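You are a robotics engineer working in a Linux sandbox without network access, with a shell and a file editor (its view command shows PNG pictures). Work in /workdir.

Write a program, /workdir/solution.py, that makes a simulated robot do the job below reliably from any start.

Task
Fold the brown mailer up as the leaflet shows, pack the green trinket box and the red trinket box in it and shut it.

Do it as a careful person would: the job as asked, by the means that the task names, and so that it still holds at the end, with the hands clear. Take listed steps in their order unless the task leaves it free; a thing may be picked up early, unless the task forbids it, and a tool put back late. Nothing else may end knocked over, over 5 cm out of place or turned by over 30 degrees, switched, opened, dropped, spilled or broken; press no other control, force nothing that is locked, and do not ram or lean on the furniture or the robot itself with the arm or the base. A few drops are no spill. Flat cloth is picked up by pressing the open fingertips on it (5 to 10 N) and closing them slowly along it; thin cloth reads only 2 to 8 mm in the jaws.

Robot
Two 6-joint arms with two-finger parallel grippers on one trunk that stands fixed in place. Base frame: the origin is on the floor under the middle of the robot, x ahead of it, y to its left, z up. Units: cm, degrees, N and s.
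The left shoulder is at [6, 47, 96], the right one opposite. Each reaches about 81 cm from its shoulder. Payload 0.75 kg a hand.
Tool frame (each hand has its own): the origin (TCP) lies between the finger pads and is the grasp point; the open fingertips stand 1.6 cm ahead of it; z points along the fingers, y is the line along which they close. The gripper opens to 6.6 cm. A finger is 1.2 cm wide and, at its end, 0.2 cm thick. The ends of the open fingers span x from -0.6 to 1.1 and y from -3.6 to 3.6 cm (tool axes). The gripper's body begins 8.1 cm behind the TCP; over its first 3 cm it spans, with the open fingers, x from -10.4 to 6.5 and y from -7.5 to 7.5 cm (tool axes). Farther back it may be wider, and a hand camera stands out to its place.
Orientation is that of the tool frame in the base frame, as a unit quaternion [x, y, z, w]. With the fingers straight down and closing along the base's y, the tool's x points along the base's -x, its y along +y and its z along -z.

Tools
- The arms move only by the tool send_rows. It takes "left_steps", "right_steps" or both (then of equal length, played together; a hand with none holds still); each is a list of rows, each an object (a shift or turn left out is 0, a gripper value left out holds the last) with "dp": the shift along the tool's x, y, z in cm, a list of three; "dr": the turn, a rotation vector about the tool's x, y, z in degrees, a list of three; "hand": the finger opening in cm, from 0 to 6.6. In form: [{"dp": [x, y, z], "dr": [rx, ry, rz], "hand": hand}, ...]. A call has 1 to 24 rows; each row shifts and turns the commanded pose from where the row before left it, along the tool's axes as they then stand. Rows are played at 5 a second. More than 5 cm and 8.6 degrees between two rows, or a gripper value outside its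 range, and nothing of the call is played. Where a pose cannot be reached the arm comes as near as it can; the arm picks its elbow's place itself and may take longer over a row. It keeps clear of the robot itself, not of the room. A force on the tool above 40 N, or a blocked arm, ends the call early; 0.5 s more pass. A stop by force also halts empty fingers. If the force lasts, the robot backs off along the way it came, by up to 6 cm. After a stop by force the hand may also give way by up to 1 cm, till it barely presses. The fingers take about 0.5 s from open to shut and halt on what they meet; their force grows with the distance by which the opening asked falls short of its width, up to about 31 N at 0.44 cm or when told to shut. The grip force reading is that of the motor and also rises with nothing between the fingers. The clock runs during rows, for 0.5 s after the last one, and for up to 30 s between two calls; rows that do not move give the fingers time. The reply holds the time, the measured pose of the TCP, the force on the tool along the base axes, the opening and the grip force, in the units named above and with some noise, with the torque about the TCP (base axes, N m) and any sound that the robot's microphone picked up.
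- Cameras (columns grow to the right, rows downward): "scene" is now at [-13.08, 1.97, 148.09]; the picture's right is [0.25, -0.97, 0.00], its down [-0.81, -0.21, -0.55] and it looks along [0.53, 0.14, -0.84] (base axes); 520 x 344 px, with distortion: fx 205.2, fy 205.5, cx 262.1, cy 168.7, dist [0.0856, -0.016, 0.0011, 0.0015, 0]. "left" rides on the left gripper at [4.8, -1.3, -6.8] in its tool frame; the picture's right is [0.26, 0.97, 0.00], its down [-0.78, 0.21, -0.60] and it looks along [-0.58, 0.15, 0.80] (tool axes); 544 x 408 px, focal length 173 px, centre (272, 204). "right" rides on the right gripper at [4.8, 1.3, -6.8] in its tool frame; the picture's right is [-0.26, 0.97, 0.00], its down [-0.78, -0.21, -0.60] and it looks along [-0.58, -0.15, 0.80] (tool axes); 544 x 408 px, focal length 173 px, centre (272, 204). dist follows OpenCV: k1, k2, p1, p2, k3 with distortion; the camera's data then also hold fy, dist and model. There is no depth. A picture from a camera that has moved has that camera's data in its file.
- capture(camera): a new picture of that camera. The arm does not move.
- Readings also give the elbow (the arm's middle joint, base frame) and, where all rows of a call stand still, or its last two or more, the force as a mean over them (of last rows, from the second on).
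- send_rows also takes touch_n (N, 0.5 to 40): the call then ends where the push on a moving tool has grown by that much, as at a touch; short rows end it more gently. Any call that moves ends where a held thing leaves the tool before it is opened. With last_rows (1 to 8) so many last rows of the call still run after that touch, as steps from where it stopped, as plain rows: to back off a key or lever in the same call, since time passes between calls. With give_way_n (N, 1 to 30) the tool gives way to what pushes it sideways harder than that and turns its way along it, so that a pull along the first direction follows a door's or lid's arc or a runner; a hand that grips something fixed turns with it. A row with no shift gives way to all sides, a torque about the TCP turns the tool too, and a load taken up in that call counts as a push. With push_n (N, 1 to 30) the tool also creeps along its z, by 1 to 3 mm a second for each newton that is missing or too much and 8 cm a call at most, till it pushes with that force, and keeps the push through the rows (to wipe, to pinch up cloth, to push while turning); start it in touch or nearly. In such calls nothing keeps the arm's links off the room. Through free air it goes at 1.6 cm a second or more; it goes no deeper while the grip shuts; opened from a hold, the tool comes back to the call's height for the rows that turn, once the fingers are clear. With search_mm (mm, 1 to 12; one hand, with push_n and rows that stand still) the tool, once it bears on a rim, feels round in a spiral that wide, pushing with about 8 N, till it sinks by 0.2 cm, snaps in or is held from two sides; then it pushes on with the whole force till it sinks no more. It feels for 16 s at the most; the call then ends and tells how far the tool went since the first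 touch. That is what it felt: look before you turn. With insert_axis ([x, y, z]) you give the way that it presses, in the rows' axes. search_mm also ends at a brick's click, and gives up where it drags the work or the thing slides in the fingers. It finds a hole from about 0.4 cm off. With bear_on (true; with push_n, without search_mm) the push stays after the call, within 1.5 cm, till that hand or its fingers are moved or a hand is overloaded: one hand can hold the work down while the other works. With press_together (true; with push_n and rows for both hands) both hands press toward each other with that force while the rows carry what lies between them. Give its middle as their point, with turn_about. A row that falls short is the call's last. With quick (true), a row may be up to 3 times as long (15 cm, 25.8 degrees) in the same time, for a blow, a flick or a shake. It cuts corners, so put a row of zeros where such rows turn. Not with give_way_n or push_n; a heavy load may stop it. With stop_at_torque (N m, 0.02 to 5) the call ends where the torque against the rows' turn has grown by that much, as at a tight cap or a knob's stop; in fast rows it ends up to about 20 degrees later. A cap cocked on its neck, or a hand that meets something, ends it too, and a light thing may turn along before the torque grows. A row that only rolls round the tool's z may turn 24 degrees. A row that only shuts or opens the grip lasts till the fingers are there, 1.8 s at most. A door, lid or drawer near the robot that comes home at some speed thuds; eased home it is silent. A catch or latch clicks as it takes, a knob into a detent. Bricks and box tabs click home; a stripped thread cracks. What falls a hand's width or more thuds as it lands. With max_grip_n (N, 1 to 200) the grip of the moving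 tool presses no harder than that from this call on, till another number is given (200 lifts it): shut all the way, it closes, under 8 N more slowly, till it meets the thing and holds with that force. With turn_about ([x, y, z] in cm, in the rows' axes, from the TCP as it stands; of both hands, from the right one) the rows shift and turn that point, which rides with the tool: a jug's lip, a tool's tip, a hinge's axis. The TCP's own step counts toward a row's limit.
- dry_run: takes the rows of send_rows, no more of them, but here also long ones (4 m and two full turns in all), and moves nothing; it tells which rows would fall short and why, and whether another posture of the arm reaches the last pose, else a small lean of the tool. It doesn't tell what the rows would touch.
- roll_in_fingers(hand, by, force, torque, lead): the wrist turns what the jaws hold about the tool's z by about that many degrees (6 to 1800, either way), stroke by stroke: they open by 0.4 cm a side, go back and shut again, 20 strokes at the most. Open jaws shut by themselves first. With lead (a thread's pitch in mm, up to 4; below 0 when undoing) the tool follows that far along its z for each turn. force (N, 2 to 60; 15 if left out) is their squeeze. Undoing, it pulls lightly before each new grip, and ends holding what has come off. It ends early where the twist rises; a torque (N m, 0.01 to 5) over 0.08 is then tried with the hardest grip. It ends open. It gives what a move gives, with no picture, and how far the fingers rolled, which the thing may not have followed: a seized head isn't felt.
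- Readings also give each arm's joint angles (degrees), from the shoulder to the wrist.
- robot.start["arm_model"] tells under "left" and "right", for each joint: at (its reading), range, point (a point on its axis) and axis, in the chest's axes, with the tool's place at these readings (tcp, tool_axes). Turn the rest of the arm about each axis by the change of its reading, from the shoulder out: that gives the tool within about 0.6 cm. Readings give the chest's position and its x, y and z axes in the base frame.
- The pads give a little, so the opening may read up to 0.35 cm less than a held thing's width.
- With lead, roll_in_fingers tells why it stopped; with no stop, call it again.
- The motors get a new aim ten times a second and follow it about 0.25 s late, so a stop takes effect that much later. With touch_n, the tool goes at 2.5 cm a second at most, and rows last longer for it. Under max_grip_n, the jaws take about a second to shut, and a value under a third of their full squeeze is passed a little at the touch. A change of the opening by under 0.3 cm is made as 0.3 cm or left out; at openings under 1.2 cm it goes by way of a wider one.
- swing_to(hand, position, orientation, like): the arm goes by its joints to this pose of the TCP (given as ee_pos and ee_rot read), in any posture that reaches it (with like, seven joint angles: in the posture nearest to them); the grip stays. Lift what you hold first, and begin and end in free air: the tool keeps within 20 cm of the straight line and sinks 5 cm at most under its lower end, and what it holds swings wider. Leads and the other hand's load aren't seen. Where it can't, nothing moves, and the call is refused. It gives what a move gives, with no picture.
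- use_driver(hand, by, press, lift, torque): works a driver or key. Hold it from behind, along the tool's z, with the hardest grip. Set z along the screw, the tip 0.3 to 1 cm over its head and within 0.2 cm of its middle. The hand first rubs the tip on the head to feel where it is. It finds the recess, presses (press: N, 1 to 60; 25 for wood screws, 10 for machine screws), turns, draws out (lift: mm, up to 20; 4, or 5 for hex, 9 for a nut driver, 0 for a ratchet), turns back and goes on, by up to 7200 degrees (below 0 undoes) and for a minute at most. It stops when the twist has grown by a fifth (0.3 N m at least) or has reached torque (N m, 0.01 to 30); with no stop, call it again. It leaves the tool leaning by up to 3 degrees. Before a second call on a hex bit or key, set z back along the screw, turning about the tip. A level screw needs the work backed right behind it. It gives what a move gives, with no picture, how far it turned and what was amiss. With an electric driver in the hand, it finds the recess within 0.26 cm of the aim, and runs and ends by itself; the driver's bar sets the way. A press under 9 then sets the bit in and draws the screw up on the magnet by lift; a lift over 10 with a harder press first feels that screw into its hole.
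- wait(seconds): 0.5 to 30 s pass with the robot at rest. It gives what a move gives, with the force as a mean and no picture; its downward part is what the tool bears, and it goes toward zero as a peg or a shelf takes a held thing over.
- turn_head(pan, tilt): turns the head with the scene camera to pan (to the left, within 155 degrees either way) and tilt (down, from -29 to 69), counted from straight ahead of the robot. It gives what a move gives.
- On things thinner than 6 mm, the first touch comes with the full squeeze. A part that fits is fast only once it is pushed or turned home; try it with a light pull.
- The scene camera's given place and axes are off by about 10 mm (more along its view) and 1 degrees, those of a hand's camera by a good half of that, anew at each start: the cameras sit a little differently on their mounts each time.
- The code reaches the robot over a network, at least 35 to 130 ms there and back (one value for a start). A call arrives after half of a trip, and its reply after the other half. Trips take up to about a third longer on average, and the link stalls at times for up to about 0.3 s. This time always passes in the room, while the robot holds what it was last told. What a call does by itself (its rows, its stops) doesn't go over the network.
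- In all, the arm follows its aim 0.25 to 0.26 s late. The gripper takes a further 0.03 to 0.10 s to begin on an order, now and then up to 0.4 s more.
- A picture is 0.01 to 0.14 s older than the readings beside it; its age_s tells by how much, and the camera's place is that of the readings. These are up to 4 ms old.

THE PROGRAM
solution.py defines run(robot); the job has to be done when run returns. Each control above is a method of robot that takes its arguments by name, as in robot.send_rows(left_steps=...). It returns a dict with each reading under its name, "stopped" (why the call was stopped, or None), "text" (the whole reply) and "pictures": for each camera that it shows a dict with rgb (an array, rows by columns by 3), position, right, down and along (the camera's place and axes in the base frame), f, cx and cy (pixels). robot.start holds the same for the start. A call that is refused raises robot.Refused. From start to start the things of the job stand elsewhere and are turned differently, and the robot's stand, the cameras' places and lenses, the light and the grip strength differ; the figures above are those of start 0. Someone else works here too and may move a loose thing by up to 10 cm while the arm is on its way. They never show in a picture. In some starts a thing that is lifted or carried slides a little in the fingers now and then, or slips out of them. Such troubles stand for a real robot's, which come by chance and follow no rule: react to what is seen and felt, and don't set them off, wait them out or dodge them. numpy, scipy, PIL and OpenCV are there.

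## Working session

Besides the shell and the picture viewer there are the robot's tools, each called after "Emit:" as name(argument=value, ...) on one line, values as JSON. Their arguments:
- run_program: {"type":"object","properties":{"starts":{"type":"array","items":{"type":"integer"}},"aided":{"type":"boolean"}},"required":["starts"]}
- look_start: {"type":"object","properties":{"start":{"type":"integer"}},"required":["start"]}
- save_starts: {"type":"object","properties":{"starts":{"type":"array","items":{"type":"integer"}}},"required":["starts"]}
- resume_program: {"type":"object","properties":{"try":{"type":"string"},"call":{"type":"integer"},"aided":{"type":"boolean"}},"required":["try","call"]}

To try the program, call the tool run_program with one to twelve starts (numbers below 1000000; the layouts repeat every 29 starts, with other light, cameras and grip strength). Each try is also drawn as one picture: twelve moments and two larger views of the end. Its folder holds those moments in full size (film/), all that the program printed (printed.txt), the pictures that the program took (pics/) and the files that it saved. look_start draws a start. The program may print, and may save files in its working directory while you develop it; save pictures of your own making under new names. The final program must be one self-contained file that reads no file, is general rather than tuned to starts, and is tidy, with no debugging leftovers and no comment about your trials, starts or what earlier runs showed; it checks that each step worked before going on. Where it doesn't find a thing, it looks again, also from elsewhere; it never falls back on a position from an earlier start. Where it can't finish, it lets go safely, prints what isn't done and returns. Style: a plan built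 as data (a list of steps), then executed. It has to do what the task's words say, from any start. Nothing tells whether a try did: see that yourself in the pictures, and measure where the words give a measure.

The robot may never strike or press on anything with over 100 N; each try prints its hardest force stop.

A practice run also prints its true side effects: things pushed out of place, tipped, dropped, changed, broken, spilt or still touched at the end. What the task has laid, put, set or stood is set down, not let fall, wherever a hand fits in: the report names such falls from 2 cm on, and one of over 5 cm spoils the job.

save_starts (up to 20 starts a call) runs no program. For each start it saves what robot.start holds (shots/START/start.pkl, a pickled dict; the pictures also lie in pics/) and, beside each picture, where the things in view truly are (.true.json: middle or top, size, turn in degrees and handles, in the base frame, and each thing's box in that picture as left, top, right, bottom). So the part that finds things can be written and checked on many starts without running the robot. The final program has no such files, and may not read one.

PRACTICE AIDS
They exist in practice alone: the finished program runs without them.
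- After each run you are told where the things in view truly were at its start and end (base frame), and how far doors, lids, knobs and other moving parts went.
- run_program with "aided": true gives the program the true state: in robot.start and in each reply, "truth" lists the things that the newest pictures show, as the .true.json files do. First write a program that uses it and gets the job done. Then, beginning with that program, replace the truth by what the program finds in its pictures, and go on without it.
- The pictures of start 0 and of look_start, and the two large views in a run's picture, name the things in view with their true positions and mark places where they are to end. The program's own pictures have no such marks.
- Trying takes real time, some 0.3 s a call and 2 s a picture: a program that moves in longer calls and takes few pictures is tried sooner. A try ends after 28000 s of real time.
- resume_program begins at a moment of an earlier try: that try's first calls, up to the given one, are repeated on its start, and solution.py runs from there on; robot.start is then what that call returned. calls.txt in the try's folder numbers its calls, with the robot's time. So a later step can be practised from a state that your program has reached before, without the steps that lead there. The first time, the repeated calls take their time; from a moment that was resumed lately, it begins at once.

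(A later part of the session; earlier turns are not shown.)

```bash
cd /workdir/v2; cat fold.py steps.py main.py
```

```text
def curled(m, side, outer, rolled):
    """The mailer with a side flap's outer wall at one angle, and its two upper creases bent by rolled in all."""
    top = min(max(m[side + 't'], 0.5 * rolled if rolled < 28 else 0.8 * rolled - 8), 95)
    return m.copy(**{side + 'o': outer, side + 't': top, side + 'i': rolled - top}, **{side + ear: max(m[side + ear], outer) for ear in ('fe', 'be')})
def inward(m, name): return m.R[:, 1] if name == 'F' else -hand_of(name) * m.R[:, 0]
def on_flap(name, r, along):
    """The point of the blank that lies r beyond a flap's crease."""
    return (along, -5.65 - r) if name == 'F' else (hand_of(name) * (r + (8.0 if name[-1] == 'e' else 14.3)), along)
def lying(m, name):
    """Whether a flap's edge is too near the table for a fingertip to get under it."""
    return m.at(name, *on_flap(name, FLAP, LIFT_SPOTS[name[-1]][0]))[2] < TABLE_Z + 1.1
def rolled_in(m, side): return m[side + 'o'] > 75 and m[side + 't'] + m[side + 'i'] > 160

FLAP = 5.31
LIFT_SPOTS = {'F': (-2.2, 2.2, -4.5, 4.5), 'e': (7.9,), 'i': (0.0, -0.8, 0.8)}
PRY_FORCE = {'F': 15, 'e': 7, 'i': 9}
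SIDE_CURL = (2, 3), (5, 8), (9, 13), (14, 21), (20, 30), (27, 36), (35, 41), (46, 46), (58, 51), (70, 56), (82, 62)
def hook_point(R, d, opening):
    """The lowest point on the inner edge of the fingertip that pushes along d, from between the fingertips."""
    return np.r_[(R @ [0, -np.sign(R[:, 1] @ d) * opening / 2, 0.1])[:2], lowest(R, opening)]
def lift_options(rig, m, name, top):
    """The inner face of a finger takes a flap by its edge and carries it round: off the table if it lies there, else to the angle top."""
    side, d, flat, squeeze = name[0], inward(m, name), lying(m, name), PRY_FORCE[name[-1]]
    if name[-1] == 'i':
        hinges = side + 'o', side + 't', name
        shapes = [curled(m, side, outer, max(rolled, m[name] + m[side + 't'])) for outer, rolled in SIDE_CURL if m[side + 'o'] < outer <= (35 if flat else top)]
    else:
        hinges = name,; angles = (5, 11, 18, 27, 36, 44) if flat else [t for t in (20, 30, 42, 55, 70, 85, 100, 115, 130, 143, 155) if t < top - 4] + [top]
        shapes = [m.copy(**{name: t}) for t in angles if t > m[name] + 2]
    def make(R, y):
        finger = -np.sign(R[:, 1] @ d); edge = m.at(name, *on_flap(name, FLAP, y), -THICK / 2); lap = 0 if flat else min(1.3, edge[2] - TABLE_Z - 0.15)
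        grab = lambda shape: shape.at(name, *on_flap(name, FLAP, y), -THICK / 2) + lap * R[:, 2] / -R[2, 2] + 0.095 * lap * d
        wide = 6.0 if flat else 3.6; start = grab(m) - 0.5 * d - hook_point(R, d, wide) + (TABLE_Z - edge[2]) * flat * UP; touch = (*hinges, 'table')
        marks = [Mark(start - 0.3 * d - 2.5 * R[:, 2], R, wide, m), Mark(start, R, wide, m, touch)]; hook = hook_point(R, d, 3.6)
        for shape in shapes:
            slope = sum(shape[n] for n in hinges); radius = FLAP - lap - (1.7 - lap) * ramp(slope, 75, 115)
            along = shape.at(name, *on_flap(name, 0, y)) - shape.at(name, *on_flap(name, 1, y))
            p = bearing(shape, name, *on_flap(name, radius, y), R, 3.6, finger) if slope > 68 and not flat else grab(shape) - hook
            force = bending_force(m, shape, hinges, shape.at(name, *on_flap(name, FLAP if slope < 68 else radius, y)))
            force += along * max(0, squeeze - force @ d) * (ramp(slope, 75, 30) if flat else ramp(slope, 70, 10))
            marks.append(Mark(p, R, 3.6, shape, touch, wrench(force, hook)))
        return marks
    leans = (0, 5, -5, 10, -10) if flat else (0, 10, -10, 20, -20, 28, -28)
    for (k, y), a, lean, more, flip in itertools.product(enumerate(LIFT_SPOTS[name[-1]]), rig.arms, leans, (0, 4) if name == 'F' else (0,), (1, -1)):
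        R = rot(lean * d) @ rot(-((5.5 if flat else 12) + more) * np.cross(UP, d)) @ frame(-UP, y=d * flip)
        yield option(0.2 * k + (lean / (8 if flat else 20)) ** 2 + more / 3, a, make, R, y)
def plan_lift(rig, w, name, top):
    m, away = w.m, -hand_of(name)
    if name == 'F': holders = holds(m, [(0.2 * abs(x), x, 1.5) for x in (-6.5, -4, -2, 0, 2, 4, 6.5)])
    elif name[-1] == 'e': holders = holds(m, [(0.05 * x + 0.1 * (8 - y), away * x, y) for x in (1, 4, 6.5) for y in (8, 4)])
    elif rolled_in(m, 'lr'[away > 0]): holders = holds(m, [(0.1 * abs(y), away * 7.9, y) for y in (0, -2)] + [(0.3, away * x, -0.5) for x in (0, 3)])
    else: holders = holds(m, [(0.1 * (x + 3), away * x, y) for x in (-1, 1, 3) for y in (-1.5, 0.5)], [(0.6 + 0.1 * x, away * x) for x in (2.2, 4)])
    return choose_pair(rig, w, lift_options(rig, m, name, top), holders)
def pry(rig, a, b, marks, d, squeeze):
    """The gripper's own force limit keeps the finger against the card's edge while the arm lifts it."""
    k = marks[1]; rig.move(a, [(k.p + 0.6 * UP, k.R)], speed=1.0); rig.settle(a); rig.move(a, [(k.p - 0.25 * UP, k.R, None, -UP)], speed=0.3); trace(rig, a, 'land')
    p, R = a.pose(); rig.press(a, -1.5 * UP); rig.grip(a, 0, max_grip_n=1.5); trace(rig, a, 'touch')
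    for force in (3, (squeeze + 3) / 2, squeeze):
        if a.opening < 1.2: raise Trouble('the finger missed the edge')
        rig.play({a: rig.rows(a, [(p, R, 0, force * d - 3 * UP)]), b: [braced(b, force * d)]}, max_grip_n=force / 2); trace(rig, a, 'squeeze')
    shift = min(0.2, (p - k.p) @ UP) * UP + ((p - k.p) @ d + 0.7) * d
    with contextlib.suppress(Slipped): rig.move(a, [(k.p + shift, k.R, None, k.load) for k in marks[2:]], speed=0.5)
    trace(rig, a, 'pry', True); p, R = a.pose(); a.goal = a.q.copy()
    rig.play({a: rig.rows(a, [(p, R, min(6.6, a.opening + 0.6)), (p - 1.2 * d, R), (p - 1.2 * d + 3 * UP, R)], 1.5), b: [braced(b, 0 * d)]}, max_grip_n=200)
def lift(rig, w, stroke, name, top):
    a, b, d = stroke.arm, stroke.hold.arm, inward(w.m, name); hold_down(rig, w, stroke.hold, 24)
    marks = beside(rig, w, stroke, lambda m: lift_options(rig, m, name, top)); start = marks[1]
    if start.opening > 5: pry(rig, a, b, marks, d, PRY_FORCE[name[-1]])
    else:
        rig.move(a, [start], speed=1.0); rig.settle(a); first = Mark(start.p + 0.55 * d, start.R, start.opening, w.m, (), marks[2].load * [1, 1, 0, 0, 0, 0])
        follow(rig, a, [first] + marks[2:], 5, holder=b)
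        ease_back(rig, a, [k for k in marks[2:] if k.m[name[0] + 'o' if name[-1] == 'i' else name] > springs_to(top) - 14], b); withdraw(rig, a, -d, -d + 5 * UP)
    let_go(rig, stroke.hold)

def round_options(rig, m, name, spot, shapes, turns, leans, steepest=0.45):
    """The shut fingers take a small flap round by its outer face. turns: (cost, function from first tool axes and shape to tool axes)."""
    rest = m[name]; normals = np.array([shape.axes(name)[:, 2] for shape in shapes]); ends = [0, len(shapes) // 2, -1]
    def make(first, turn):
        marks = []
        for shape, normal in zip(shapes, normals):
            R = turn(first, shape); touch = (name, PANELS[name][0]) if shape[name] > 150 else (name,)
            marks.append(Mark(bearing(shape, name, *spot, R), R, 0, shape, touch, normal * moment(name, shape[name], rest) / 3.55))
        start, R = marks[0].p - 0.75 * normals[0], marks[0].R
        return [Mark(start - 3.8 * R[:, 2], R, 0, m), Mark(start, R, 0, m)] + marks
    for lean, R in attitudes(leans, 30, 20):
        R = m.R @ R
        for cost, turn in turns if -R[:, 2] @ normals[0] < steepest else ():
            axes = [turn(R, shapes[i]) for i in ends]; against = max(-A[:, 2] @ normals[i] for A, i in zip(axes, ends))
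            for a in rig.arms if against < steepest else ():
                effort = reach_cost(a, shapes[0].at(name, *spot), axes[0])
                if effort < 3: effort = max(effort, reach_cost(a, shapes[-1].at(name, *spot), axes[-1]))
                if effort < 3: yield option(cost + (lean / 68) ** 2 + 3 * max(0, against) ** 2, a, make, R, turn, counted=effort)
def angles_to(rest, top, step): return np.linspace(rest, top, max(1, math.ceil((top - rest) / step)) + 1)
def ear_options(rig, m, ear):
    front, sx = ear[1] == 'f', hand_of(ear); wall = lambda t: {'F': max(86, m['F'])} if front else {'B': m['B'] + (min(m['B'], 18) - m['B']) * ramp(t, 100, 175)}
    shapes = [m.copy(**{ear: t}, **wall(t)) for t in angles_to(m[ear], 174, 18)]
    turns = [(swing / 150, lambda R, shape, swing=swing: Rz(-sx * swing * ramp(shape[ear], 45, 174)) @ R) for swing in ((0,) if front else (0, 25, 50))]
    return round_options(rig, m, ear, (sx * 11.7, -8.1) if front else (sx * 11.9, 9.2), shapes, turns, (0, 14, 28, 42, 54) if front else (20, 28, 36, 44, 52, 60), 0.45 if front else 0.64)
def plan_ear(rig, w, ear):
    away = -hand_of(ear)
    if ear[1] == 'f': holders = holds(w.m, wall=[(0.1 * x, away * x) for x in (2.2, 4.2, 6)])
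    else: holders = holds(w.m, [(0.08 * abs(x - 1), away * x, y) for x in (-1, 2, 5) for y in (-2, 1)])
    return choose_pair(rig, w, ear_options(rig, w.m, ear), holders)
def push_round(rig, w, stroke, name, options, force):
    a, b = stroke.arm, stroke.hold.arm; hold_down(rig, w, stroke.hold, force); marks = beside(rig, w, stroke, options)
    rig.move(a, [marks[1]], speed=1.5); follow(rig, a, marks[2:], 5, holder=b)
    ease_back(rig, a, [k for k in marks[2:] if k.m[name] > 68], b); withdraw(rig, a, -5 * a.pose()[1][:, 2]); let_go(rig, stroke.hold)
def fold_ear(rig, w, stroke, ear): push_round(rig, w, stroke, ear, lambda m: ear_options(rig, m, ear), 22)

def back_options(a, m, ear, helped=False):
    """The jaws take a back ear as a handle, swing the back wall up by it and press the ear down on the floor. helped: the other hand holds the floor."""
    spot = hand_of(ear) * 11.2, 7.5; rest = m['B']; touch = (ear, ear[0] + 'fe', 'floor', ear[0] + 'o', 'table')
    def make(first, last, flip):
        marks = []
        for t in angles_to(rest, 92, 13):
            shape = m.copy(B=t, **{ear: 82}); p = shape.at(ear, *spot); _, y, z = (p - shape.at('B', 0, 5.65)) @ m.R; need = moment('B', t, rest)
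            R = m.R @ rot([last + (first - last) * (92 - t) / 92, 0, 0]) @ frame(-UP, y=[flip, 0, 0])
            push = np.clip((need + 18 * y) / z, 0, 8); force = np.array([0, -push, -(18 if push else need / -y)])
            if helped: force = np.array([0, -z, y]) * need / (y * y + z * z)
            marks.append(Mark(p, R, 0.3, shape.copy(B=min(t, 88)), touch, m.R @ force if t < 91 else -(15 if helped else 24) * UP, t < 91 and not helped))
        p, R = m.at(ear, *spot), marks[0].R
        return [Mark(p - 3.5 * R[:, 2], R, 3.5, m, alone=not helped), Mark(p, R, 3.5, m, touch, alone=not helped)] + marks
    for first, last, flip in itertools.product((-30, -20, -10, 0), (12, 16, 20, 24, 28, 35), (1, -1)):
        yield option(((last - 20) / 20) ** 2 + ((first + 30) / 30) ** 2, a, make, first, last, flip)
def first_back_options(rig, m): return [o for a in rig.arms for o in back_options(a, m, 'lbe', True)]
def plan_back(rig, w):
    return choose_pair(rig, w, first_back_options(rig, w.m), holds(w.m, [(0.1 * x, x, y) for x in (0, 3, 6.5) for y in (-2, 0)]))
def take_back(rig, a, marks, holder=None):
    take(rig, a, marks[1]); trace(rig, a, 'grip', True)
    if a.opening < 0.08: raise Trouble('the jaws missed the ear')
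    follow(rig, a, gripping(marks[2:]), 6, holder=holder); bear_down(rig, a, 24)
def raise_back(rig, w, stroke):
    a, b = stroke.arm, stroke.hold.arm; hold_down(rig, w, stroke.hold, 24); marks = beside(rig, w, stroke, lambda m: first_back_options(rig, m))
    take_back(rig, a, marks, b); ease_back(rig, a, gripping([k for k in marks[2:] if k.m['B'] > 42]), b); release(rig, a, 3.0, 4); let_go(rig, stroke.hold)

def roll_options(rig, m, side):
    """One fingertip rolls the inner wall over the ears while the other finger backs the outer wall."""
    sx, inner = hand_of(side), side + 'i'; d = inward(m, inner); hinges = side + 'o', side + 't', inner; outer0, rolled0 = m[side + 'o'], m[side + 't'] + m[inner]
    stages = [(outer0, rolled0, 1), (0.6 * outer0 + 28, 0.6 * rolled0 + 22, 1), (72, 55, 1), (84, 68, 1), (92, 80, 1), (92, 90, 1), (92, 102, 1), (92, 116, 0.75), (91, 134, 0.4), (90, 150, 0.23), (90, 180, 0.19)]
    shapes = [curled(m, side, max(outer, outer0), max(rolled, rolled0)) for outer, rolled, _ in stages]
    def make(out, forward, y, flip):
        marks = []
        for shape, (_, rolled, share) in zip(shapes, stages):
            lean = out * share; R = m.R @ rot([0, sx * lean, 0]) @ rot([forward, 0, 0]) @ frame(-UP, y=[flip, 0, 0]); finger = np.sign(R[:, 1] @ d)
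            p = bearing(shape, inner, sx * 17.9, y, R, 0.0, finger); span = min(6.5, (p - shape.at(side + 'o', sx * 12.5, 0, -THICK / 2)) @ d / cosd(lean))
            backed = rolled > 75 and p[2] - span * sind(lean) < TABLE_Z + 4.95; span = span if backed else 5.5; tip = R[:, 1] * finger * span / 2
            force = (bending_force(m, shape, hinges, p) + 3 * d * backed) * ramp(rolled, 180, 135)
            marks.append(Mark(p - tip, R, max(span, 1.2), shape, (*hinges, side + 'fe', side + 'be'), wrench(force, tip)))
        k = marks[0]; start = k.p - m.axes(inner)[:, 2] * [1, 1, 0] - 0.3 * d
        return [Mark(start - 3.5 * k.R[:, 2], k.R, k.opening, m), Mark(start, k.R, k.opening, m)] + marks
    for a, out, forward, y, flip in itertools.product(rig.arms, (19, 24), (0, 7, 12, 18, 24, 32), (0.0, 0.8, -1.5), (1, -1)):
        yield option((forward / 28) ** 2 + 0.1 * abs(y) + (24 - out) / 15, a, make, out, forward, y, flip)
def plan_roll(rig, w, side):
    m, far = w.m, 'lr'[side == 'l']
    if rolled_in(m, far): return choose_pair(rig, w, roll_options(rig, m, side), holds(m, [(0.1 * abs(y), hand_of(far) * 7.9, y) for y in (0, -2)]))
    return choose_pair(rig, w, roll_options(rig, m.copy(B=88, **{far + 'be': 90}), side), lambda a, stroke: back_options(a, m, far + 'be'), least=-0.7)
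def squeeze_home(rig, a, mark, axis):
    """The jaws squeeze the double wall while the hand rocks, so that the tabs creep over the floor into their slots."""
    rig.press(a, 0 * UP, 0, max_grip_n=200); trace(rig, a, 'squeeze', True); p = np.r_[mark.p[:2], a.pose()[0][2]]
    for swing in (8, 8, 12):
        for lean in (swing, -3):
            rig.move(a, [(p, rot(lean * axis) @ mark.R, None, -3 * UP)], turn=2.5); trace(rig, a, 'rock %d' % lean, True)
        if a.opening < 1.05: break
def roll_side(rig, w, stroke, side):
    a, hold = stroke.arm, stroke.hold; b, by_ear = hold.arm, len(hold.marks) > 3
    if by_ear:
        begin(rig, w, hold); take_back(rig, b, hold.marks); p, R = b.pose(); turn = rot(-9 * w.m.R[:, 0])
        rig.move(b, [(p + (turn - np.eye(3)) @ w.m.R @ [0, -3.2, 1.5], turn @ R, None, -7 * UP)], speed=0.3); w.m['B'] = 87; trace(rig, b, 'hold', True)
    else: hold_down(rig, w, hold, 18)
    marks = beside(rig, w, stroke, lambda m: roll_options(rig, m.copy(B=max(m['B'], 87)), side)); rig.move(a, [marks[1]], speed=1.5)
    extra = follow(rig, a, marks[2:6], 3, holder=b, max_grip_n=200); follow(rig, a, marks[6:-1], 5, extra, holder=b)
    squeeze_home(rig, a, marks[-1], hand_of(side) * w.m.R[:, 1]); release(rig, a, 3.2, 6.5); trace(rig, a, 'open', True)
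    if by_ear: release(rig, b, 2.5, 6)
    else: let_go(rig, hold)
def plan_seat(rig, w, side): return choose(w, [o for a in rig.arms for o in finger_holds(a, w.m, cloud_of(w.m), [(0, hand_of(side) * 7.8, 0)])])
def seat(rig, w, stroke, side):
    """The shut fingers press the top of a rolled wall down till its tabs click."""
    hold_down(rig, w, stroke, 18); trace(rig, stroke.arm, 'seat', True); let_go(rig, stroke); w.seated.add(side)

Step = collections.namedtuple('Step', 'what stage plan action subject result done')
def side_steps(side, word, stage):
    flap = side + 'o', side + 't', side + 'i'; shape = lambda *angles, **more: dict(zip(flap, angles), **more)
    return [Step('lift the %s side flap off the table' % word, stage, plan_lift, lift, (flap[2], 82), shape(5, 20, 4), lambda w: not lying(w.m, flap[2]) or rolled_in(w.m, side)),
            Step('raise the %s outer wall' % word, stage, plan_lift, lift, (flap[2], 82), shape(35, 30, 5), lambda w: w.m[flap[0]] > 27),
            Step('roll the %s inner wall over the ears' % word, stage, plan_roll, roll_side, (side,), shape(90, 86, 94, F=89, B=88), lambda w: rolled_in(w.m, side)),
            Step('press the %s wall home' % word, stage, plan_seat, seat, (side,), shape(90, 90, 90), lambda w: side in w.seated)]
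def ear_step(ear, words, **more):
    return Step('fold the %s ear in' % words, 'walls', plan_ear, fold_ear, (ear,), {ear: 90, **more}, lambda w: w.m[ear] > 80 or w.m[ear[0] + 'o'] > 60)
def wing_step(wing, word):
    return Step('fold the %s lid wing' % word, 'box', plan_wing, fold_wing, (wing,), {wing: 89}, lambda w: w.m[wing] > 80)
PLAN = [Step('lift the front wall off the table', 'blank', plan_lift, lift, ('F', 160), dict(F=13), lambda w: not lying(w.m, 'F')),
        Step('raise the front wall', 'blank', plan_lift, lift, ('F', 160), dict(F=80, lfe=-25, rfe=-25), lambda w: w.m['F'] > 62),
        Step('lift a back ear as a handle', 'blank', plan_lift, lift, ('lbe', 172), dict(lbe=13), lambda w: not lying(w.m, 'lbe') or w.m['B'] > 15),
        Step('crease that ear', 'blank', plan_lift, lift, ('lbe', 172), dict(lbe=88), lambda w: w.m['lbe'] > 72 or w.m['B'] > 15),
        Step('raise the back wall', 'blank', plan_back, raise_back, (), dict(B=45), lambda w: w.m['B'] > 36 or w.m['rbe'] > 45),
        ear_step('rbe', 'right back', B=35), ear_step('rfe', 'right front', F=85), ear_step('lfe', 'left front', F=85),
        *side_steps('r', 'right', 'walls'), *side_steps('l', 'left', 'box'),
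        *[Step('pack the %s trinket box' % which, 'box', None, pack, (), {}, lambda w, n=n: len(w.packed) >= n) for n, which in ((1, 'nearer'), (2, 'other'))],
        wing_step('lw', 'left'), wing_step('rw', 'right'),
        Step('fold the tuck flap', 'box', plan_tuck, fold_tuck, (), dict(L=20, T=32), lambda w: w.m['T'] > 22),
        Step('shut the lid', 'box', plan_lid, shut_lid, (), dict(L=91, T=88), lambda w: w.m['L'] > 84)]

def recover(rig, w):
    """Stop pushing, let go of the mailer and draw the hands back from it."""
    near = [a for a in rig.arms if np.linalg.norm(cloud_of(w.m)[0] - a.pose()[0], axis=1).min() < 7 or w.room(Posture(a, a.q, a.opening)) < 1.0]
    with contextlib.suppress(Trouble):
        if near: rig.play({a: [(a.q, min(6.6, a.opening + 1.5) if a.opening > 0.1 else None, np.zeros(3))] * 3 for a in near}, max_grip_n=200)
    for a in near:
        with contextlib.suppress(Trouble): withdraw(rig, a, -6 * a.pose()[1][:, 2])
def attempt(rig, w, step, ahead, settled):
    """One go at a step, or at sliding the mailer to where the steps ahead can be done. Returns whether the step itself was tried."""
    if not settled:
        path = better_place(rig, w, ahead)
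        if path:
            slide(rig, w, path); return False
    stroke = step.plan(rig, w, *step.subject) if step.plan else None
    if stroke: describe(w, stroke)
    step.action(rig, w, stroke, *step.subject); w.m = w.m.copy(**step.result)
    return True
def execute(rig, w, plan):
    while True:
        todo = [step for step in plan if not step.done(w)]
        if not todo: return
        step = todo[0]; checkpoint(rig, w); log('##', step.what, BASE[0] + len(LOG) - 1); before = w.m; settled = w.stage == step.stage; w.tries[step.what] += settled or 0.4
        if w.tries[step.what] > 5: raise Trouble('could not ' + step.what)
        try:
            if attempt(rig, w, step, [later for later in todo if later.stage == step.stage], settled): w.stage = step.stage
        except NoRoom as trouble:
            log('  NOROOM', trouble); w.stage = None; recover(rig, w)
        except Trouble as trouble:
            log('  TROUBLE', trouble); recover(rig, w)
        look(rig, w, {name: (before[name], angle) for name, angle in step.result.items()})
        if stop_here(step, w): checkpoint(rig, w); return
def run(robot):
    resumed(robot); rig, w = Rig(robot), World(Mailer([40, 10, TABLE_Z + THICK / 2], np.eye(3)))
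    try:
        if not restore(rig, w): survey(rig, w); look(rig, w, {})
        execute(rig, w, PLAN)
    except (Trouble, Lost) as trouble: log('GIVE UP', trouble)
    except Exception: log(traceback.format_exc())
    finally: save_log()
```

```bash
cd /workdir/v2; cat sight.py track.py shift.py pack.py
```

```text
PLATFORM = np.array([[18.6, -70, 83.3], [18.6, 70, 83.3], [8, 70, 83.3], [8, -70, 83.3]])
def hull_mask(v, parts):
    """The pixels that these bodies cover, each given by some of its points."""
    mask = np.zeros(v.rgb.shape[:2], np.uint8)
    for X in parts:
        X = X[(X - v.eye) @ v.axes[:, 2] > 2]
        if len(X) > 2: cv2.fillConvexPoly(mask, cv2.convexHull(np.clip(v.project(X), -3000, 3000).astype(np.int32)), 1)
    return mask
def arm_parts(a):
    posture = Posture(a, a.q, a.opening); side = (posture.fingers - posture.p) @ posture.R[:, 1] > 0; ball = 4 * np.vstack([np.eye(3), -np.eye(3)])
    boxes = [posture.p + (b[:3] + b[3:] * np.array(list(itertools.product((-1, 1), repeat=3)))) @ posture.R.T for b in BODY]
    return [posture.fingers[side], posture.fingers[~side], *boxes, (posture.forearm[:, None] + ball).reshape(-1, 3)]
def platform_parts():
    return [np.array([[x, y + dy, 83.3] for x in (4, 18.6) for dy in (0, 6)]) for y in range(-42, 60, 6)]
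def hand_view(rig, a):
    v = View(rig.picture(a.h), *a.camera()); v.info = np.diag(1 / np.repeat([0.12, 0.25], 3) ** 2); v.arm, v.q = a, a.q.copy()
    v.hidden = finger_mask(a, v, a.opening) | hull_mask(v, arm_parts(rig.other(a)) + platform_parts()); v.classify()
    return v
def head_view(rig):
    """A picture of the head's camera, placed as the last fit has found it or else as the robot gives it."""
    pic = rig.picture('scene'); v = View(pic, *(rig.head or (pic['position'], np.column_stack([pic['right'], pic['down'], pic['along']])))); v.arm = None
    v.info = np.diag(1 / np.repeat([0.15, 0.1] if rig.head else [1.5, 1.5], 3) ** 2)
    v.hidden = hull_mask(v, [part for a in rig.arms for part in arm_parts(a)] + platform_parts()); v.classify()
    return v

def aimed(a, target, toward, distance, spin):
    """The pose at which the hand's camera sees the target clear of the fingers. toward: from the camera to the target."""
    R = frame(toward, x=-UP) @ Rz(spin) @ rot([0, 8, 0]); return target - toward * distance - R @ (a.cam_p - TIP), R
def go_and_see(rig, w, a, target, views, need=3.0):
    """Take the hand to the best of these views of the target that is clear. views: (cost, azimuth, elevation, distance)."""
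    other, found = standing(rig.other(a)), []
    for (cost, azimuth, elevation, distance), spin in itertools.product(views, (0, 25, -25)):
        q = a.solve(*aimed(a, target, -Rz(azimuth) @ [cosd(elevation), 0, sind(elevation)], distance, spin))
        if allowed(q): found.append((cost + (spin / 40) ** 2 + strain(q), len(found), q))
    for _, _, q in sorted(found):
        if w.room(Posture(a, q, 6.6), other=other) > need:
            travel(rig, w, a, q, 6.6); rig.settle(a, 0.6, 1); return
    stand_by(rig, w, a)
def views_of_mailer(m, a, wide):
    return [(((turn - wide) / 35) ** 2 + ((elevation - 54) / 14) ** 2 + ((distance - 28) / 8) ** 2, m.yaw - 90 + SIGN[a.h] * turn, elevation, distance)
            for turn, elevation, distance in itertools.product((25, 40, 55, 70, 85, 100), (46, 54, 62, 70), (28, 33, 38))]
def look(rig, w, doubt):
    """Look at the mailer from both sides and from the head, and fit it. doubt: {crease: (angle before, angle expected)}."""
    X, owner = cloud_of(w.m); loose = LINEAGE[:, [IDX[name] for name in doubt]].any(1)[owner]; target = (X[loose if loose.any() else slice(None)].mean(0) + w.m.pos) / 2
    for wide in (65, 35, 90):
        for a in sorted(rig.arms, key=lambda a: np.linalg.norm(a.pose()[0] - target)): go_and_see(rig, w, a, target, views_of_mailer(w.m, a, wide))
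        views = [hand_view(rig, a) for a in rig.arms] + [head_view(rig)]
        if watched(rig, w, views, doubt, 'look', lambda: track(w, views, doubt)):
            rig.head = views[-1].eye, views[-1].axes; return
        target = w.m.pos
    raise Lost('the mailer does not look as it should')
def glance(rig, w):
    """Fit the mailer to what the cameras see from where they are."""
    views = [hand_view(rig, a) for a in rig.arms] + [head_view(rig)]
    def work():
        m = fit(w.m, views, {'*': 2.5}, (10, 7, 5, 3, 3))[0]; w.m = Mailer(m.pos, Rz(m.yaw), m.ang)
    watched(rig, w, views, {}, 'glance', work)
def check_still(rig, w):
    """See with the head's camera that the mailer lies where it was last seen."""
    views = [head_view(rig)]; here = find_mailer(views, w.m, 1, (-2, 0, 2))[0]; score, m = find_mailer(views, w.m, 12, range(-32, 33, 8))
    watched(rig, w, views, {}, 'still', lambda: None)
    if score > here + 0.1:
        log('  MOVED %.2f %.2f' % (here, score), fmt(m.pos - w.m.pos)); w.m = m; raise Moved('the mailer has moved')

def find_things(w, v):
    """The trinket boxes and their board, the leaflet and the table's edge, from the head's picture."""
    near = np.r_[w.m.pos[:2] + [20, -12], TABLE_Z + 2 * (BOARD[2] + TRINKET[2])]; found = []
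    for colour in ('red', 'green'):
        score, top, yaw = find_trinket(v, colour, found[0] if found else near, 22 if found else 34); log(colour, '%.2f' % score, fmt(top), yaw)
        if score > 1.05: w.things[colour] = top - TRINKET[2] * UP, Rz(yaw), TRINKET; found.append(top)
    score, top, yaw = find_board(v, w.m, np.mean(found, 0) if found else near); log('board', '%.2f' % score, fmt(top), yaw)
    if score > 0.68: w.things['board'] = top - BOARD[2] * UP, Rz(yaw), BOARD
    w.edge = find_table_edge(v, w.m.pos); leaflet = find_leaflet(v, w.m.pos)
    if leaflet: w.things['leaflet'] = leaflet
def find_blank(rig, w):
    for pan, tilt in ((12, 52), (-15, 48), (40, 48)):
        rig.take(rig.robot.turn_head(pan=pan, tilt=tilt)); rig.head = None; v = head_view(rig)
        score, m = find_mailer([v], Mailer([40, 10, TABLE_Z + THICK / 2], np.eye(3)), 24, range(-180, 180, 4)); log('blank %.2f' % score, fmt(m.pos), m.yaw)
        if score > 1.0:
            w.m = m; find_things(w, v); return
    raise Trouble('the mailer is nowhere to be seen')
CALIBRATION_VIEWS = (10, 0, 0, 22), (35, -20, 60, 17), (20, 20, 110, 20), (40, 5, 10, 15), (25, 22, -60, 18), (15, -22, -110, 19)
def calibration_views(rig, w, a):
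    """Pictures of the flat blank with the hand leaning and spun in several ways."""
    shots, s = [], SIGN[a.h]; stand_by(rig, w, rig.other(a), 4)
    for k, (lean, swing, spin, height) in enumerate(CALIBRATION_VIEWS):
        for higher, more in itertools.product((0, 4), range(0, 45, 5)):
            R = stance(a.h, w.m.pos, lean + more, s * swing, s * spin); camera = R @ a.cam_R; toward = unit(unit(camera[:, 2] - 0.45 * camera[:, 1]) - UP)
            p = w.m.at('floor', 0, 3) + toward * (height + higher) / toward[2] - R @ (a.cam_p - TIP); q = a.solve(np.maximum(p, [30, -99, TABLE_Z + 9]), R)
            if allowed(q, -5) and w.room(Posture(a, q, 6.6), other=standing(rig.other(a))) > 3.5:
                travel(rig, w, a, q, (6.6, 4.0)[k % 2], 4); rig.settle(a, 0.3, 1); shots.append((a.opening, hand_view(rig, a))); break
    find_mount(a, shots)
    for opening, v in shots: v.hidden = finger_mask(a, v, opening); v.classify()
    return [v for _, v in shots]
def survey(rig, w):
    """Find the things, and learn from the flat blank where the hands and the cameras truly are."""
    for a in rig.arms[::-1]:
        q = a.q.copy(); inward_by = max(0, 15 - q[0]); q[[0, 5]] += inward_by; q[1] -= 1.5; rig.swing(a, q); stand_by(rig, w, a, 4)
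    for _ in range(3):
        find_blank(rig, w); views = [v for a in rig.arms for v in calibration_views(rig, w, a)]; stand_by(rig, w, rig.right, 4); v = head_view(rig)
        score, again = find_mailer([v], w.m, 12, range(-40, 41, 2))
        if np.linalg.norm(again.pos - w.m.pos) > 1.2 or abs(again.yaw - w.m.yaw) > 3: log('blank moved', fmt(again.pos), again.yaw); continue
        w.m, good = calibrate(rig, w.m, views); log('good', good)
        if min(good) >= 4:
            fit(w.m, [v], {}, (9, 6, 4, 3, 2), (1e-3, 1e-3), (1e-3, 1e-3), False); rig.head = v.eye, v.axes; log('head', fmt(v.eye - v.eye0), int(v.support)); find_things(w, v); return
    raise Trouble('the cameras and the arms do not agree')

def box_corners(centre, axes, half): return centre + (half * np.array(list(itertools.product((-1, 1), repeat=3)))) @ axes.T
def weigh_pixels(w, v):
    """What each pixel adds (in square cm) where the model covers it: less if it shows no card, more if it does and the table should lie behind."""
    point, normal = w.edge; angles = np.radians(np.arange(0, 360, 6)); ring = w.m.pos + 34 * np.c_[np.cos(angles), np.sin(angles), 0 * angles]
    ring -= np.minimum((ring - point) @ normal - 1, 0)[:, None] * normal; ahead = v.axes[:, 2]; level = ahead * [1, 1, 0]
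    ring -= np.minimum((ring - v.eye) @ ahead - 4, 0)[:, None] * level / max(level @ level, 0.05)
    table = hull_mask(v, [ring]) & ~hull_mask(v, [box_corners(centre, axes, half + 0.8) for name, (centre, axes, half) in w.things.items() if name != 'platform' and name not in w.packed])
    v.worth = (v.kind[..., 0] * table - v.kind[..., 1]) * np.float32((w.m.pos - v.eye) @ ahead / v.f[0]) ** 2
def agreement(m, views):
    """How well the mailer's area and contour match the views."""
    total, polygons = 0.0, corners(m)
    for v in views:
        _, u, n, behind = outline(v, m.frames()); trust = 1.0 if v.arm else 0.4
        total += trust * 0.7 * cv2.sumElems(v.worth * draw([v.project(P) for P in polygons], v.worth.shape))[0]
        if len(u):
            known = sample(v.kind, u + 2.5 * n)[:, :2].sum(1); known = np.where(behind, known, sample(v.kind, u - 2.5 * n)[:, :2].sum(1) * sample(v.kind, u + 2.5 * n)[:, 1] + sample(v.kind, u + 2.5 * n)[:, 0] * 0.5)
            total += trust * (edge_scores(v, u, n, behind, 2)[0].max(1) - 0.35 * np.minimum(known, 1)).sum()
    return total
RANGES = {'F': (0, 110, 5), 'B': (0, 94, 2), 'L': (0, 98, 2.5), 'T': (0, 115, 6), 'e': (-42, 115, 6), 'w': (-6, 115, 6), 'o': (0, 92, 4), 't': (0, 100, 6), 'i': (0, 110, 6)}
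def scan(m, name, views, likely):
    """The mailer with the angle of one crease, or the curl of a side flap, that matches the views best. likely: the angles expected, the likeliest first."""
    if name[-1] == 'o' and len(likely) > 1:
        shapes = [curled(m.copy(**{name[0] + 't': 0}), name[0], outer, rolled) for outer in range(0, 91, 9) for rolled in range(0, 181, 15) if rolled < 110 or outer > 60]
    else: shapes = [m.copy(**{name: angle}) for angle in np.arange(*RANGES[name[-1]]) if len(likely) > 1 or abs(angle - m[name]) < 30]
    shapes = [m] + [shape for shape in shapes if corners(shape)[IDX[name]][:, 2].min() > TABLE_Z - 0.3]
    return max(shapes, key=lambda shape: agreement(shape, views) - min(abs(shape[name] - angle) + 8 * i for i, angle in enumerate(likely)) / 6)
def refit(m, views, doubt):
    """The mailer's place by the panels that have stayed as they were, then the angles of the others, then all together."""
    loose = LINEAGE[:, [IDX[name] for name in doubt if len(doubt[name]) > 1]].any(1)
    m = fit(m, views, {'*': 2.5}, (14, 9, 6, 4), (1.5, 5.0), skip=loose)[0]
    for name in sorted(doubt, key=IDX.get): m = scan(m, name, views, doubt[name][::-1] if name[-1] not in 'ti' else (m[name],))
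    m = fit(m, views, {'*': 3.0, **dict.fromkeys(doubt, 6.0)}, (5, 3, 3))[0]
    return Mailer(m.pos, Rz(m.yaw), m.ang)
def mismatch(m, views):
    """The area (square cm) at which the mailer and the hands' views disagree."""
    wrong = 0.0
    for v in views:
        inside = draw([v.project(P) for P in corners(m)], v.worth.shape); rim = around(inside, 2) | around(1 - inside, 2)
        wrong += float((np.maximum(v.worth * (1 - 2.0 * inside), 0) * (1 - rim)).sum())
    return wrong
def track(w, views, doubt):
    """Fit the mailer to the views; if it doesn't match, search farther and doubt more. Returns whether it matches. doubt: {crease: (angle before, angle expected)}."""
    for v in views: weigh_pixels(w, v)
    found = [refit(w.m, views, doubt)]
    for start in (w.m, w.m.copy(**{name: angles[0] for name, angles in doubt.items()})):
        if mismatch(found[-1], views) < 45: break
        m = find_mailer(views, find_mailer(views, start, 14, range(-60, 61, 6))[1], 3, range(-6, 7, 2))[1]
        found.append(refit(m, views, {**{name: (m[name],) for name in NAMES[1:]}, **doubt}))
    w.m = max(found, key=lambda m: agreement(m, views)); log('    mis', [int(mismatch(w.m, [v])) for v in views], len(found)) if mismatch(w.m, views) > 25 or len(found) > 1 else None
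    return mismatch(w.m, views) < 110

def clearance(w, m):
    """How far the mailer is from the other things, and its floor from hanging over the table's edge."""
    X = cloud_of(m)[0]; point, normal = w.edge; floor = rectangle(m.pos, m.yaw, 8.3, 5.6)
    gaps = [box_gap((X - centre) @ axes, half).min() for name, (centre, axes, half) in w.things.items() if name != 'platform' and name not in w.packed]
    return min(((floor - point) @ normal).min() + 1.5, *gaps)
def slide_path(w, goal):
    """Places from the mailer's own to the goal (x, y, yaw) that are clear of other things, or None."""
    m = w.m; start = np.r_[m.pos[:2], m.yaw]; first = clearance(w, m)
    for bulge in sorted(itertools.product((0, -3, 3, -6), (0, -3, 3, 6), (0, -15, 15)), key=lambda b: np.linalg.norm(b * np.array([1, 1, 0.25]))):
        length = np.linalg.norm((abs(goal - start) + 2 * np.abs(bulge)) * [1, 1, 0.25]); steps = np.linspace(0, 1, math.ceil(length / 2.2) + 1)
        path = [m.placed(*(start + (goal - start) * t + 4 * t * (1 - t) * np.array(bulge))) for t in steps]
        if all(clearance(w, place) > min(0.9, first - 0.3 + t * length / 8) for place, t in zip(path[1:], steps[1:])): return path
    return None

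DRAG_SPOTS = {'left': ((-5, 0), (-5, 8.3), (-11, 0), (0, 15), (-5, -8.3), (-5, 18)), 'right': ((6, -3), (11, 0), (10.5, -8.2), (16.5, -2), (5, -8.5), (6, 8.3))}
def drag_options(a, path):
    def make(spot, R, share):
        marks = [Mark(place.at('floor', *spot, THICK / 2 - lowest(R, 0)), R, 0, place, (*NAMES, 'table')) for place in path]
        return [Mark(marks[0].p + 3 * UP, R, 0, path[0])] + marks
    for spot, (lean, R) in itertools.product(DRAG_SPOTS[a.h], attitudes((0, 14, 28, 40), 90)):
        effort = max(reach_cost(a, place.at('floor', *spot), R) for place in (path[0], path[-1]))
        if effort < 3: yield option((lean / 35) ** 2 + 0.05 * max(0, 12 - math.hypot(*spot)), a, make, spot, R, 0, counted=effort)
def drag(rig, w, path):
    """A fingertip of each hand presses on the flat blank and slides it."""
    stroke = choose_pair(rig, w, drag_options(rig.right, path), lambda a, stroke: drag_options(a, path), in_step=True); describe(w, stroke); pair = stroke, stroke.hold; force = 7.0
    for own in pair:
        (begin if own is stroke else approach)(rig, w, own); k = own.marks[1]; rig.move(own.arm, [(k.p + 0.7 * UP, k.R)], speed=1.0); rig.move(own.arm, [(k.p, k.R, None, -5 * UP)], speed=0.4); bear_down(rig, own.arm, force)
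    for i in range(2, len(stroke.marks)):
        plans = {}
        for own in pair:
            a, k = own.arm, own.marks[i]; a.planted = False; down = np.clip(-a.load[2] + 0.6 * (force - a.force[2]), 2, 14); step = k.p - own.marks[i - 1].p
            plans[a] = rig.rows(a, [(np.r_[k.p[:2], a.pose()[0][2]], k.R, None, 0.4 * force * step / max(np.linalg.norm(step), 0.5) - down * UP)], 0.7)
        n = max(map(len, plans.values())); rig.play({a: stretched(rows, n) for a, rows in plans.items()}); trace(rig, rig.left, 'drag'); trace(rig, rig.right, 'drag', True)
    for own in pair: withdraw(rig, own.arm, 4 * UP)
def carry(rig, w, path):
    """One hand takes the mailer by its front wall and slides it."""
    def make(x, side, flip):
        marks = [Mark(place.at('F', x, -9.0), place.axes('F') @ rot([0, 0, side]) @ frame([0, 1, 0], y=[0, 0, flip]), 3.0, place, ('F',)) for place in path]
        first, last = marks[0], marks[-1]
        return [Mark(first.p - 4.5 * first.R[:, 2], first.R, 3.0, path[0]), *marks, Mark(last.p - 4.5 * last.R[:, 2], last.R, 3.0, path[-1])]
    spots = (-2.4, 2.4) if w.seated else (-2.4, 2.4, -5, 5)
    stroke = choose(w, [option(abs(x) / 10 + (side / 30) ** 2, a, make, x, side, flip) for a, x, side, flip in itertools.product(rig.arms, spots, (0, 20, -20, 35, -35), (1, -1))])
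    a, marks = stroke.arm, stroke.marks; describe(w, stroke); begin(rig, w, stroke); take(rig, a, marks[1]); trace(rig, a, 'grip')
    rig.move(a, [(k.p + 0.15 * UP, k.R) for k in marks[2:-1]], speed=1.2, turn=3); rig.move(a, [(marks[-2].p, marks[-2].R)]); rig.settle(a, 0.2, 2); trace(rig, a, 'carried', True); release(rig, a, 3.0, 5)
def slide(rig, w, path):
    """Slide the mailer along the path, as far as the hands get in one go."""
    for part in (path, path[:len(path) // 2 + 1], path[:3]):
        with contextlib.suppress(NoRoom):
            (carry if w.m['F'] > 55 else drag)(rig, w, part); w.m = part[-1]; return
    raise Trouble('the mailer cannot be slid')

HOMES = {'blank': (40, 10, -75), 'walls': (36.5, 2, -86), 'box': (37, 2, -86)}
PLACES = np.array(list(itertools.product(np.arange(28.5, 45, 1.5), np.arange(-2.5, 23, 1.5), np.arange(-104, -34, 6))))
def remoteness(place, other): return np.linalg.norm((np.asarray(place) - other) * [1.2, 1, 0.2], axis=-1)
def shapes_before(m, steps):
    """The mailer's shape as each of the steps will find it."""
    return list(itertools.accumulate(steps[:-1], lambda shape, step: shape.copy(**step.result), initial=m))
def hardship(rig, w, steps, m):
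    """How hard the steps are with the mailer lying so: the worst cost, and much more for each one from the first that can't be done."""
    worst = 0.0
    for i, (step, shape) in enumerate(zip(steps, shapes_before(m, steps))):
        try: worst = max(worst, step.plan(rig, w.having(shape), *step.subject).cost) if step.plan else worst
        except NoRoom: return worst + 20 * (len(steps) - i)
    return worst
def better_place(rig, w, steps):
    """The way to a place where the hands can do these steps, or None if the mailer may as well stay."""
    lowest_shape = w.m.copy(B=17) if 17 < w.m['B'] < 60 else w.m; here = np.r_[w.m.pos[:2], w.m.yaw]
    best, path, tried = hardship(rig, w, steps, w.m) - 0.5 + 10 * (clearance(w, lowest_shape) < 0.3), None, [here]; log('  here %.1f' % best)
    for place in PLACES[np.argsort(remoteness(PLACES, HOMES[steps[0].stage]) + 0.1 * remoteness(PLACES, here))]:
        if best < 4.2 + 0.35 * len(tried) or len(tried) > 12: break
        if remoteness(tried, place).min() < 2.2 or clearance(w, lowest_shape.placed(*place)) < 1.2: continue
        way = slide_path(w, place); tried.append(place); cost = hardship(rig, w, steps, way[-1]) if way else np.inf; log('  place', fmt(place), '%.1f' % cost)
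        if cost < best: best, path = cost, way
    return path

def yaw_of(axes): return math.degrees(math.atan2(axes[1, 0], axes[0, 0]))
def grasp_axes(yaw, side, forward, flip): return Rz(yaw) @ rot([0, side, 0]) @ rot([forward, 0, 0]) @ frame(-UP, y=[flip, 0, 0])
GRASP_DEPTH = 1.25
def free_slot(w):
    """Where along the mailer's floor the next trinket box is to stand."""
    if not w.packed: return -2.7
    x = (w.things[min(w.packed)][0] - w.m.pos) @ w.m.R[:, 0]; return -np.sign(x) * max(1.0, min(2.7, 5.5 - abs(x)))
def pack_options(rig, w, name):
    """Take a trinket box across its short side and stand it on the mailer's floor."""
    m, slot = w.m, free_slot(w); centre, axes, half = w.things[name]; walls = ('li', 'ri', 'lt', 'rt')
    def make(heading, side, forward, flip):
        R, S = grasp_axes(heading, side, forward, flip), grasp_axes(m.yaw, 0, forward, flip); ahead = 0.025 * forward
        p = centre + Rz(heading)[:, 1] * ahead + (half[2] - GRASP_DEPTH) * UP; to = m.at('floor', slot, 0.3 + ahead, THICK / 2 + 2 * half[2] - GRASP_DEPTH)
        return [Mark(p - R[:, 2] + 2.5 * UP, R, 6.6, m), Mark(p, R, 6.6, m, (name, 'board', 'table')), Mark(p + 4 * UP, R, 4.4, m, (name,)),
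                Mark(to + 7.2 * UP - 1.5 * m.R[:, 1], S, 4.4, m), Mark(to + 4 * UP - 0.4 * m.R[:, 1], S, 4.4, m, walls), Mark(to, S, 5.1, m, ('floor', *walls, *w.packed))]
    for a, skew, side, forward, turn, flip in itertools.product(rig.arms, (0, 12, -12, 22, -22), (0, 7, -7, 13, -13), (0, 10, 20, 28, 35), (0, 180), (1, -1)):
        grasp = yaw_of(axes) + turn + skew, side, forward, flip; effort = reach_cost(a, centre, grasp_axes(*grasp))
        if effort < 3: yield option((skew / 20) ** 2 + (side / 11) ** 2 + (forward / 35) ** 2, a, make, *grasp, counted=effort)
def draw_nearer(rig, w, name):
    """The shut fingers reach behind a trinket box that is too far off to grasp, and draw it toward the shoulder."""
    a = rig.right; centre, axes, half = w.things[name]; home = unit((SH[a.h] - centre) * [1, 1, 0]); d = axes[:, 0] * np.sign(axes[:, 0] @ home)
    def make(R):
        fingers = finger_points(0) @ R.T; tip = centre + (0.5 - half[2] - lowest(R, 0)) * UP; p = tip - d * (half[0] + (fingers[fingers[:, 2] < 1.9] @ d).max())
        return [Mark(p - 0.9 * d + 4 * UP, R, 0, w.m), Mark(p - 0.9 * d, R, 0, w.m, (name, 'board')), Mark(p + 6.5 * d, R, 0, w.m, (name, 'board'))]
    efforts = [(lean, R, reach_cost(a, centre - 4 * d, R)) for lean, R in attitudes((20, 28, 36, 44, 52), 30, 15)]
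    stroke = choose(w, [option((lean / 45) ** 2 + (R[:, 1] @ d) ** 2, a, make, R, counted=effort) for lean, R, effort in efforts if effort < 5]); describe(w, stroke)
    begin(rig, w, stroke); rig.move(a, [stroke.marks[1]], speed=1.2); rig.settle(a); rig.move(a, [stroke.marks[2]], speed=0.6); withdraw(rig, a, -d, 4 * UP - d)
    w.things[name] = centre + 6.5 * d, axes, half
def pack(rig, w, stroke):
    name = min({'green', 'red'} - w.packed, key=lambda n: np.linalg.norm(w.things[n][0] - SH['right'])); see_trinket(rig, w, name)
    try: stroke = choose(w, pack_options(rig, w, name), limit=6.5)
    except NoRoom:
        draw_nearer(rig, w, name); return
    a, marks = stroke.arm, stroke.marks; describe(w, stroke); begin(rig, w, stroke); centre, axes, half = w.things[name]; hand_view(rig, a)
    rig.move(a, [marks[1]], speed=1.0); rig.settle(a, 0.2, 2); rig.grip(a, 0, max_grip_n=20); rig.grip(a, 0); trace(rig, a, 'grip', True)
    del w.things[name]; rig.move(a, [(marks[2].p, marks[2].R)], speed=1.2); S = marks[-1].R; slot = w.m.at('floor', free_slot(w), 0.3, THICK / 2 + half[2])
    a.held = S.T @ (slot - marks[-1].p), S.T @ w.m.R, half
    try: travel(rig, w, a, stroke.postures[3].q); rig.settle(a)
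    finally: a.held = None; w.things[name] = slot, w.m.R, half
    trace(rig, a, 'over', True); hand_view(rig, a)
    rig.move(a, [(marks[4].p, S), (marks[5].p + 0.7 * UP, S)], speed=1.0); rig.settle(a); rig.move(a, [(marks[5].p, S, None, -3 * UP)], speed=0.3); trace(rig, a, 'down', True)
    a.goal = a.q.copy(); rig.move(a, [(*a.pose(), 5.1)]); rig.grip(a, 5.1, max_grip_n=200); rig.move(a, [(k.p, S) for k in marks[4:2:-1]], speed=1.5); see_trinket(rig, w, name)
def see_trinket(rig, w, name):
    centre = w.things[name][0]; a = rig.right; toward = SH[a.h] - centre; azimuth = math.degrees(math.atan2(toward[1], toward[0]))
    go_and_see(rig, w, a, centre, [((turn / 40) ** 2 + ((elevation - 68) / 20) ** 2 + ((distance - 20) / 8) ** 2, azimuth + turn, elevation, distance)
                                   for turn, elevation, distance in itertools.product((0, -25, -50), (45, 52, 60, 68, 76), (20, 25, 30))], 2.0)
    spot_trinket(rig, w, name, [hand_view(rig, a), head_view(rig)])
    x, y, z = (w.things[name][0] - w.m.pos) @ w.m.R
    if abs(x) < 6 and abs(y) < 4: w.packed.add(name)
```

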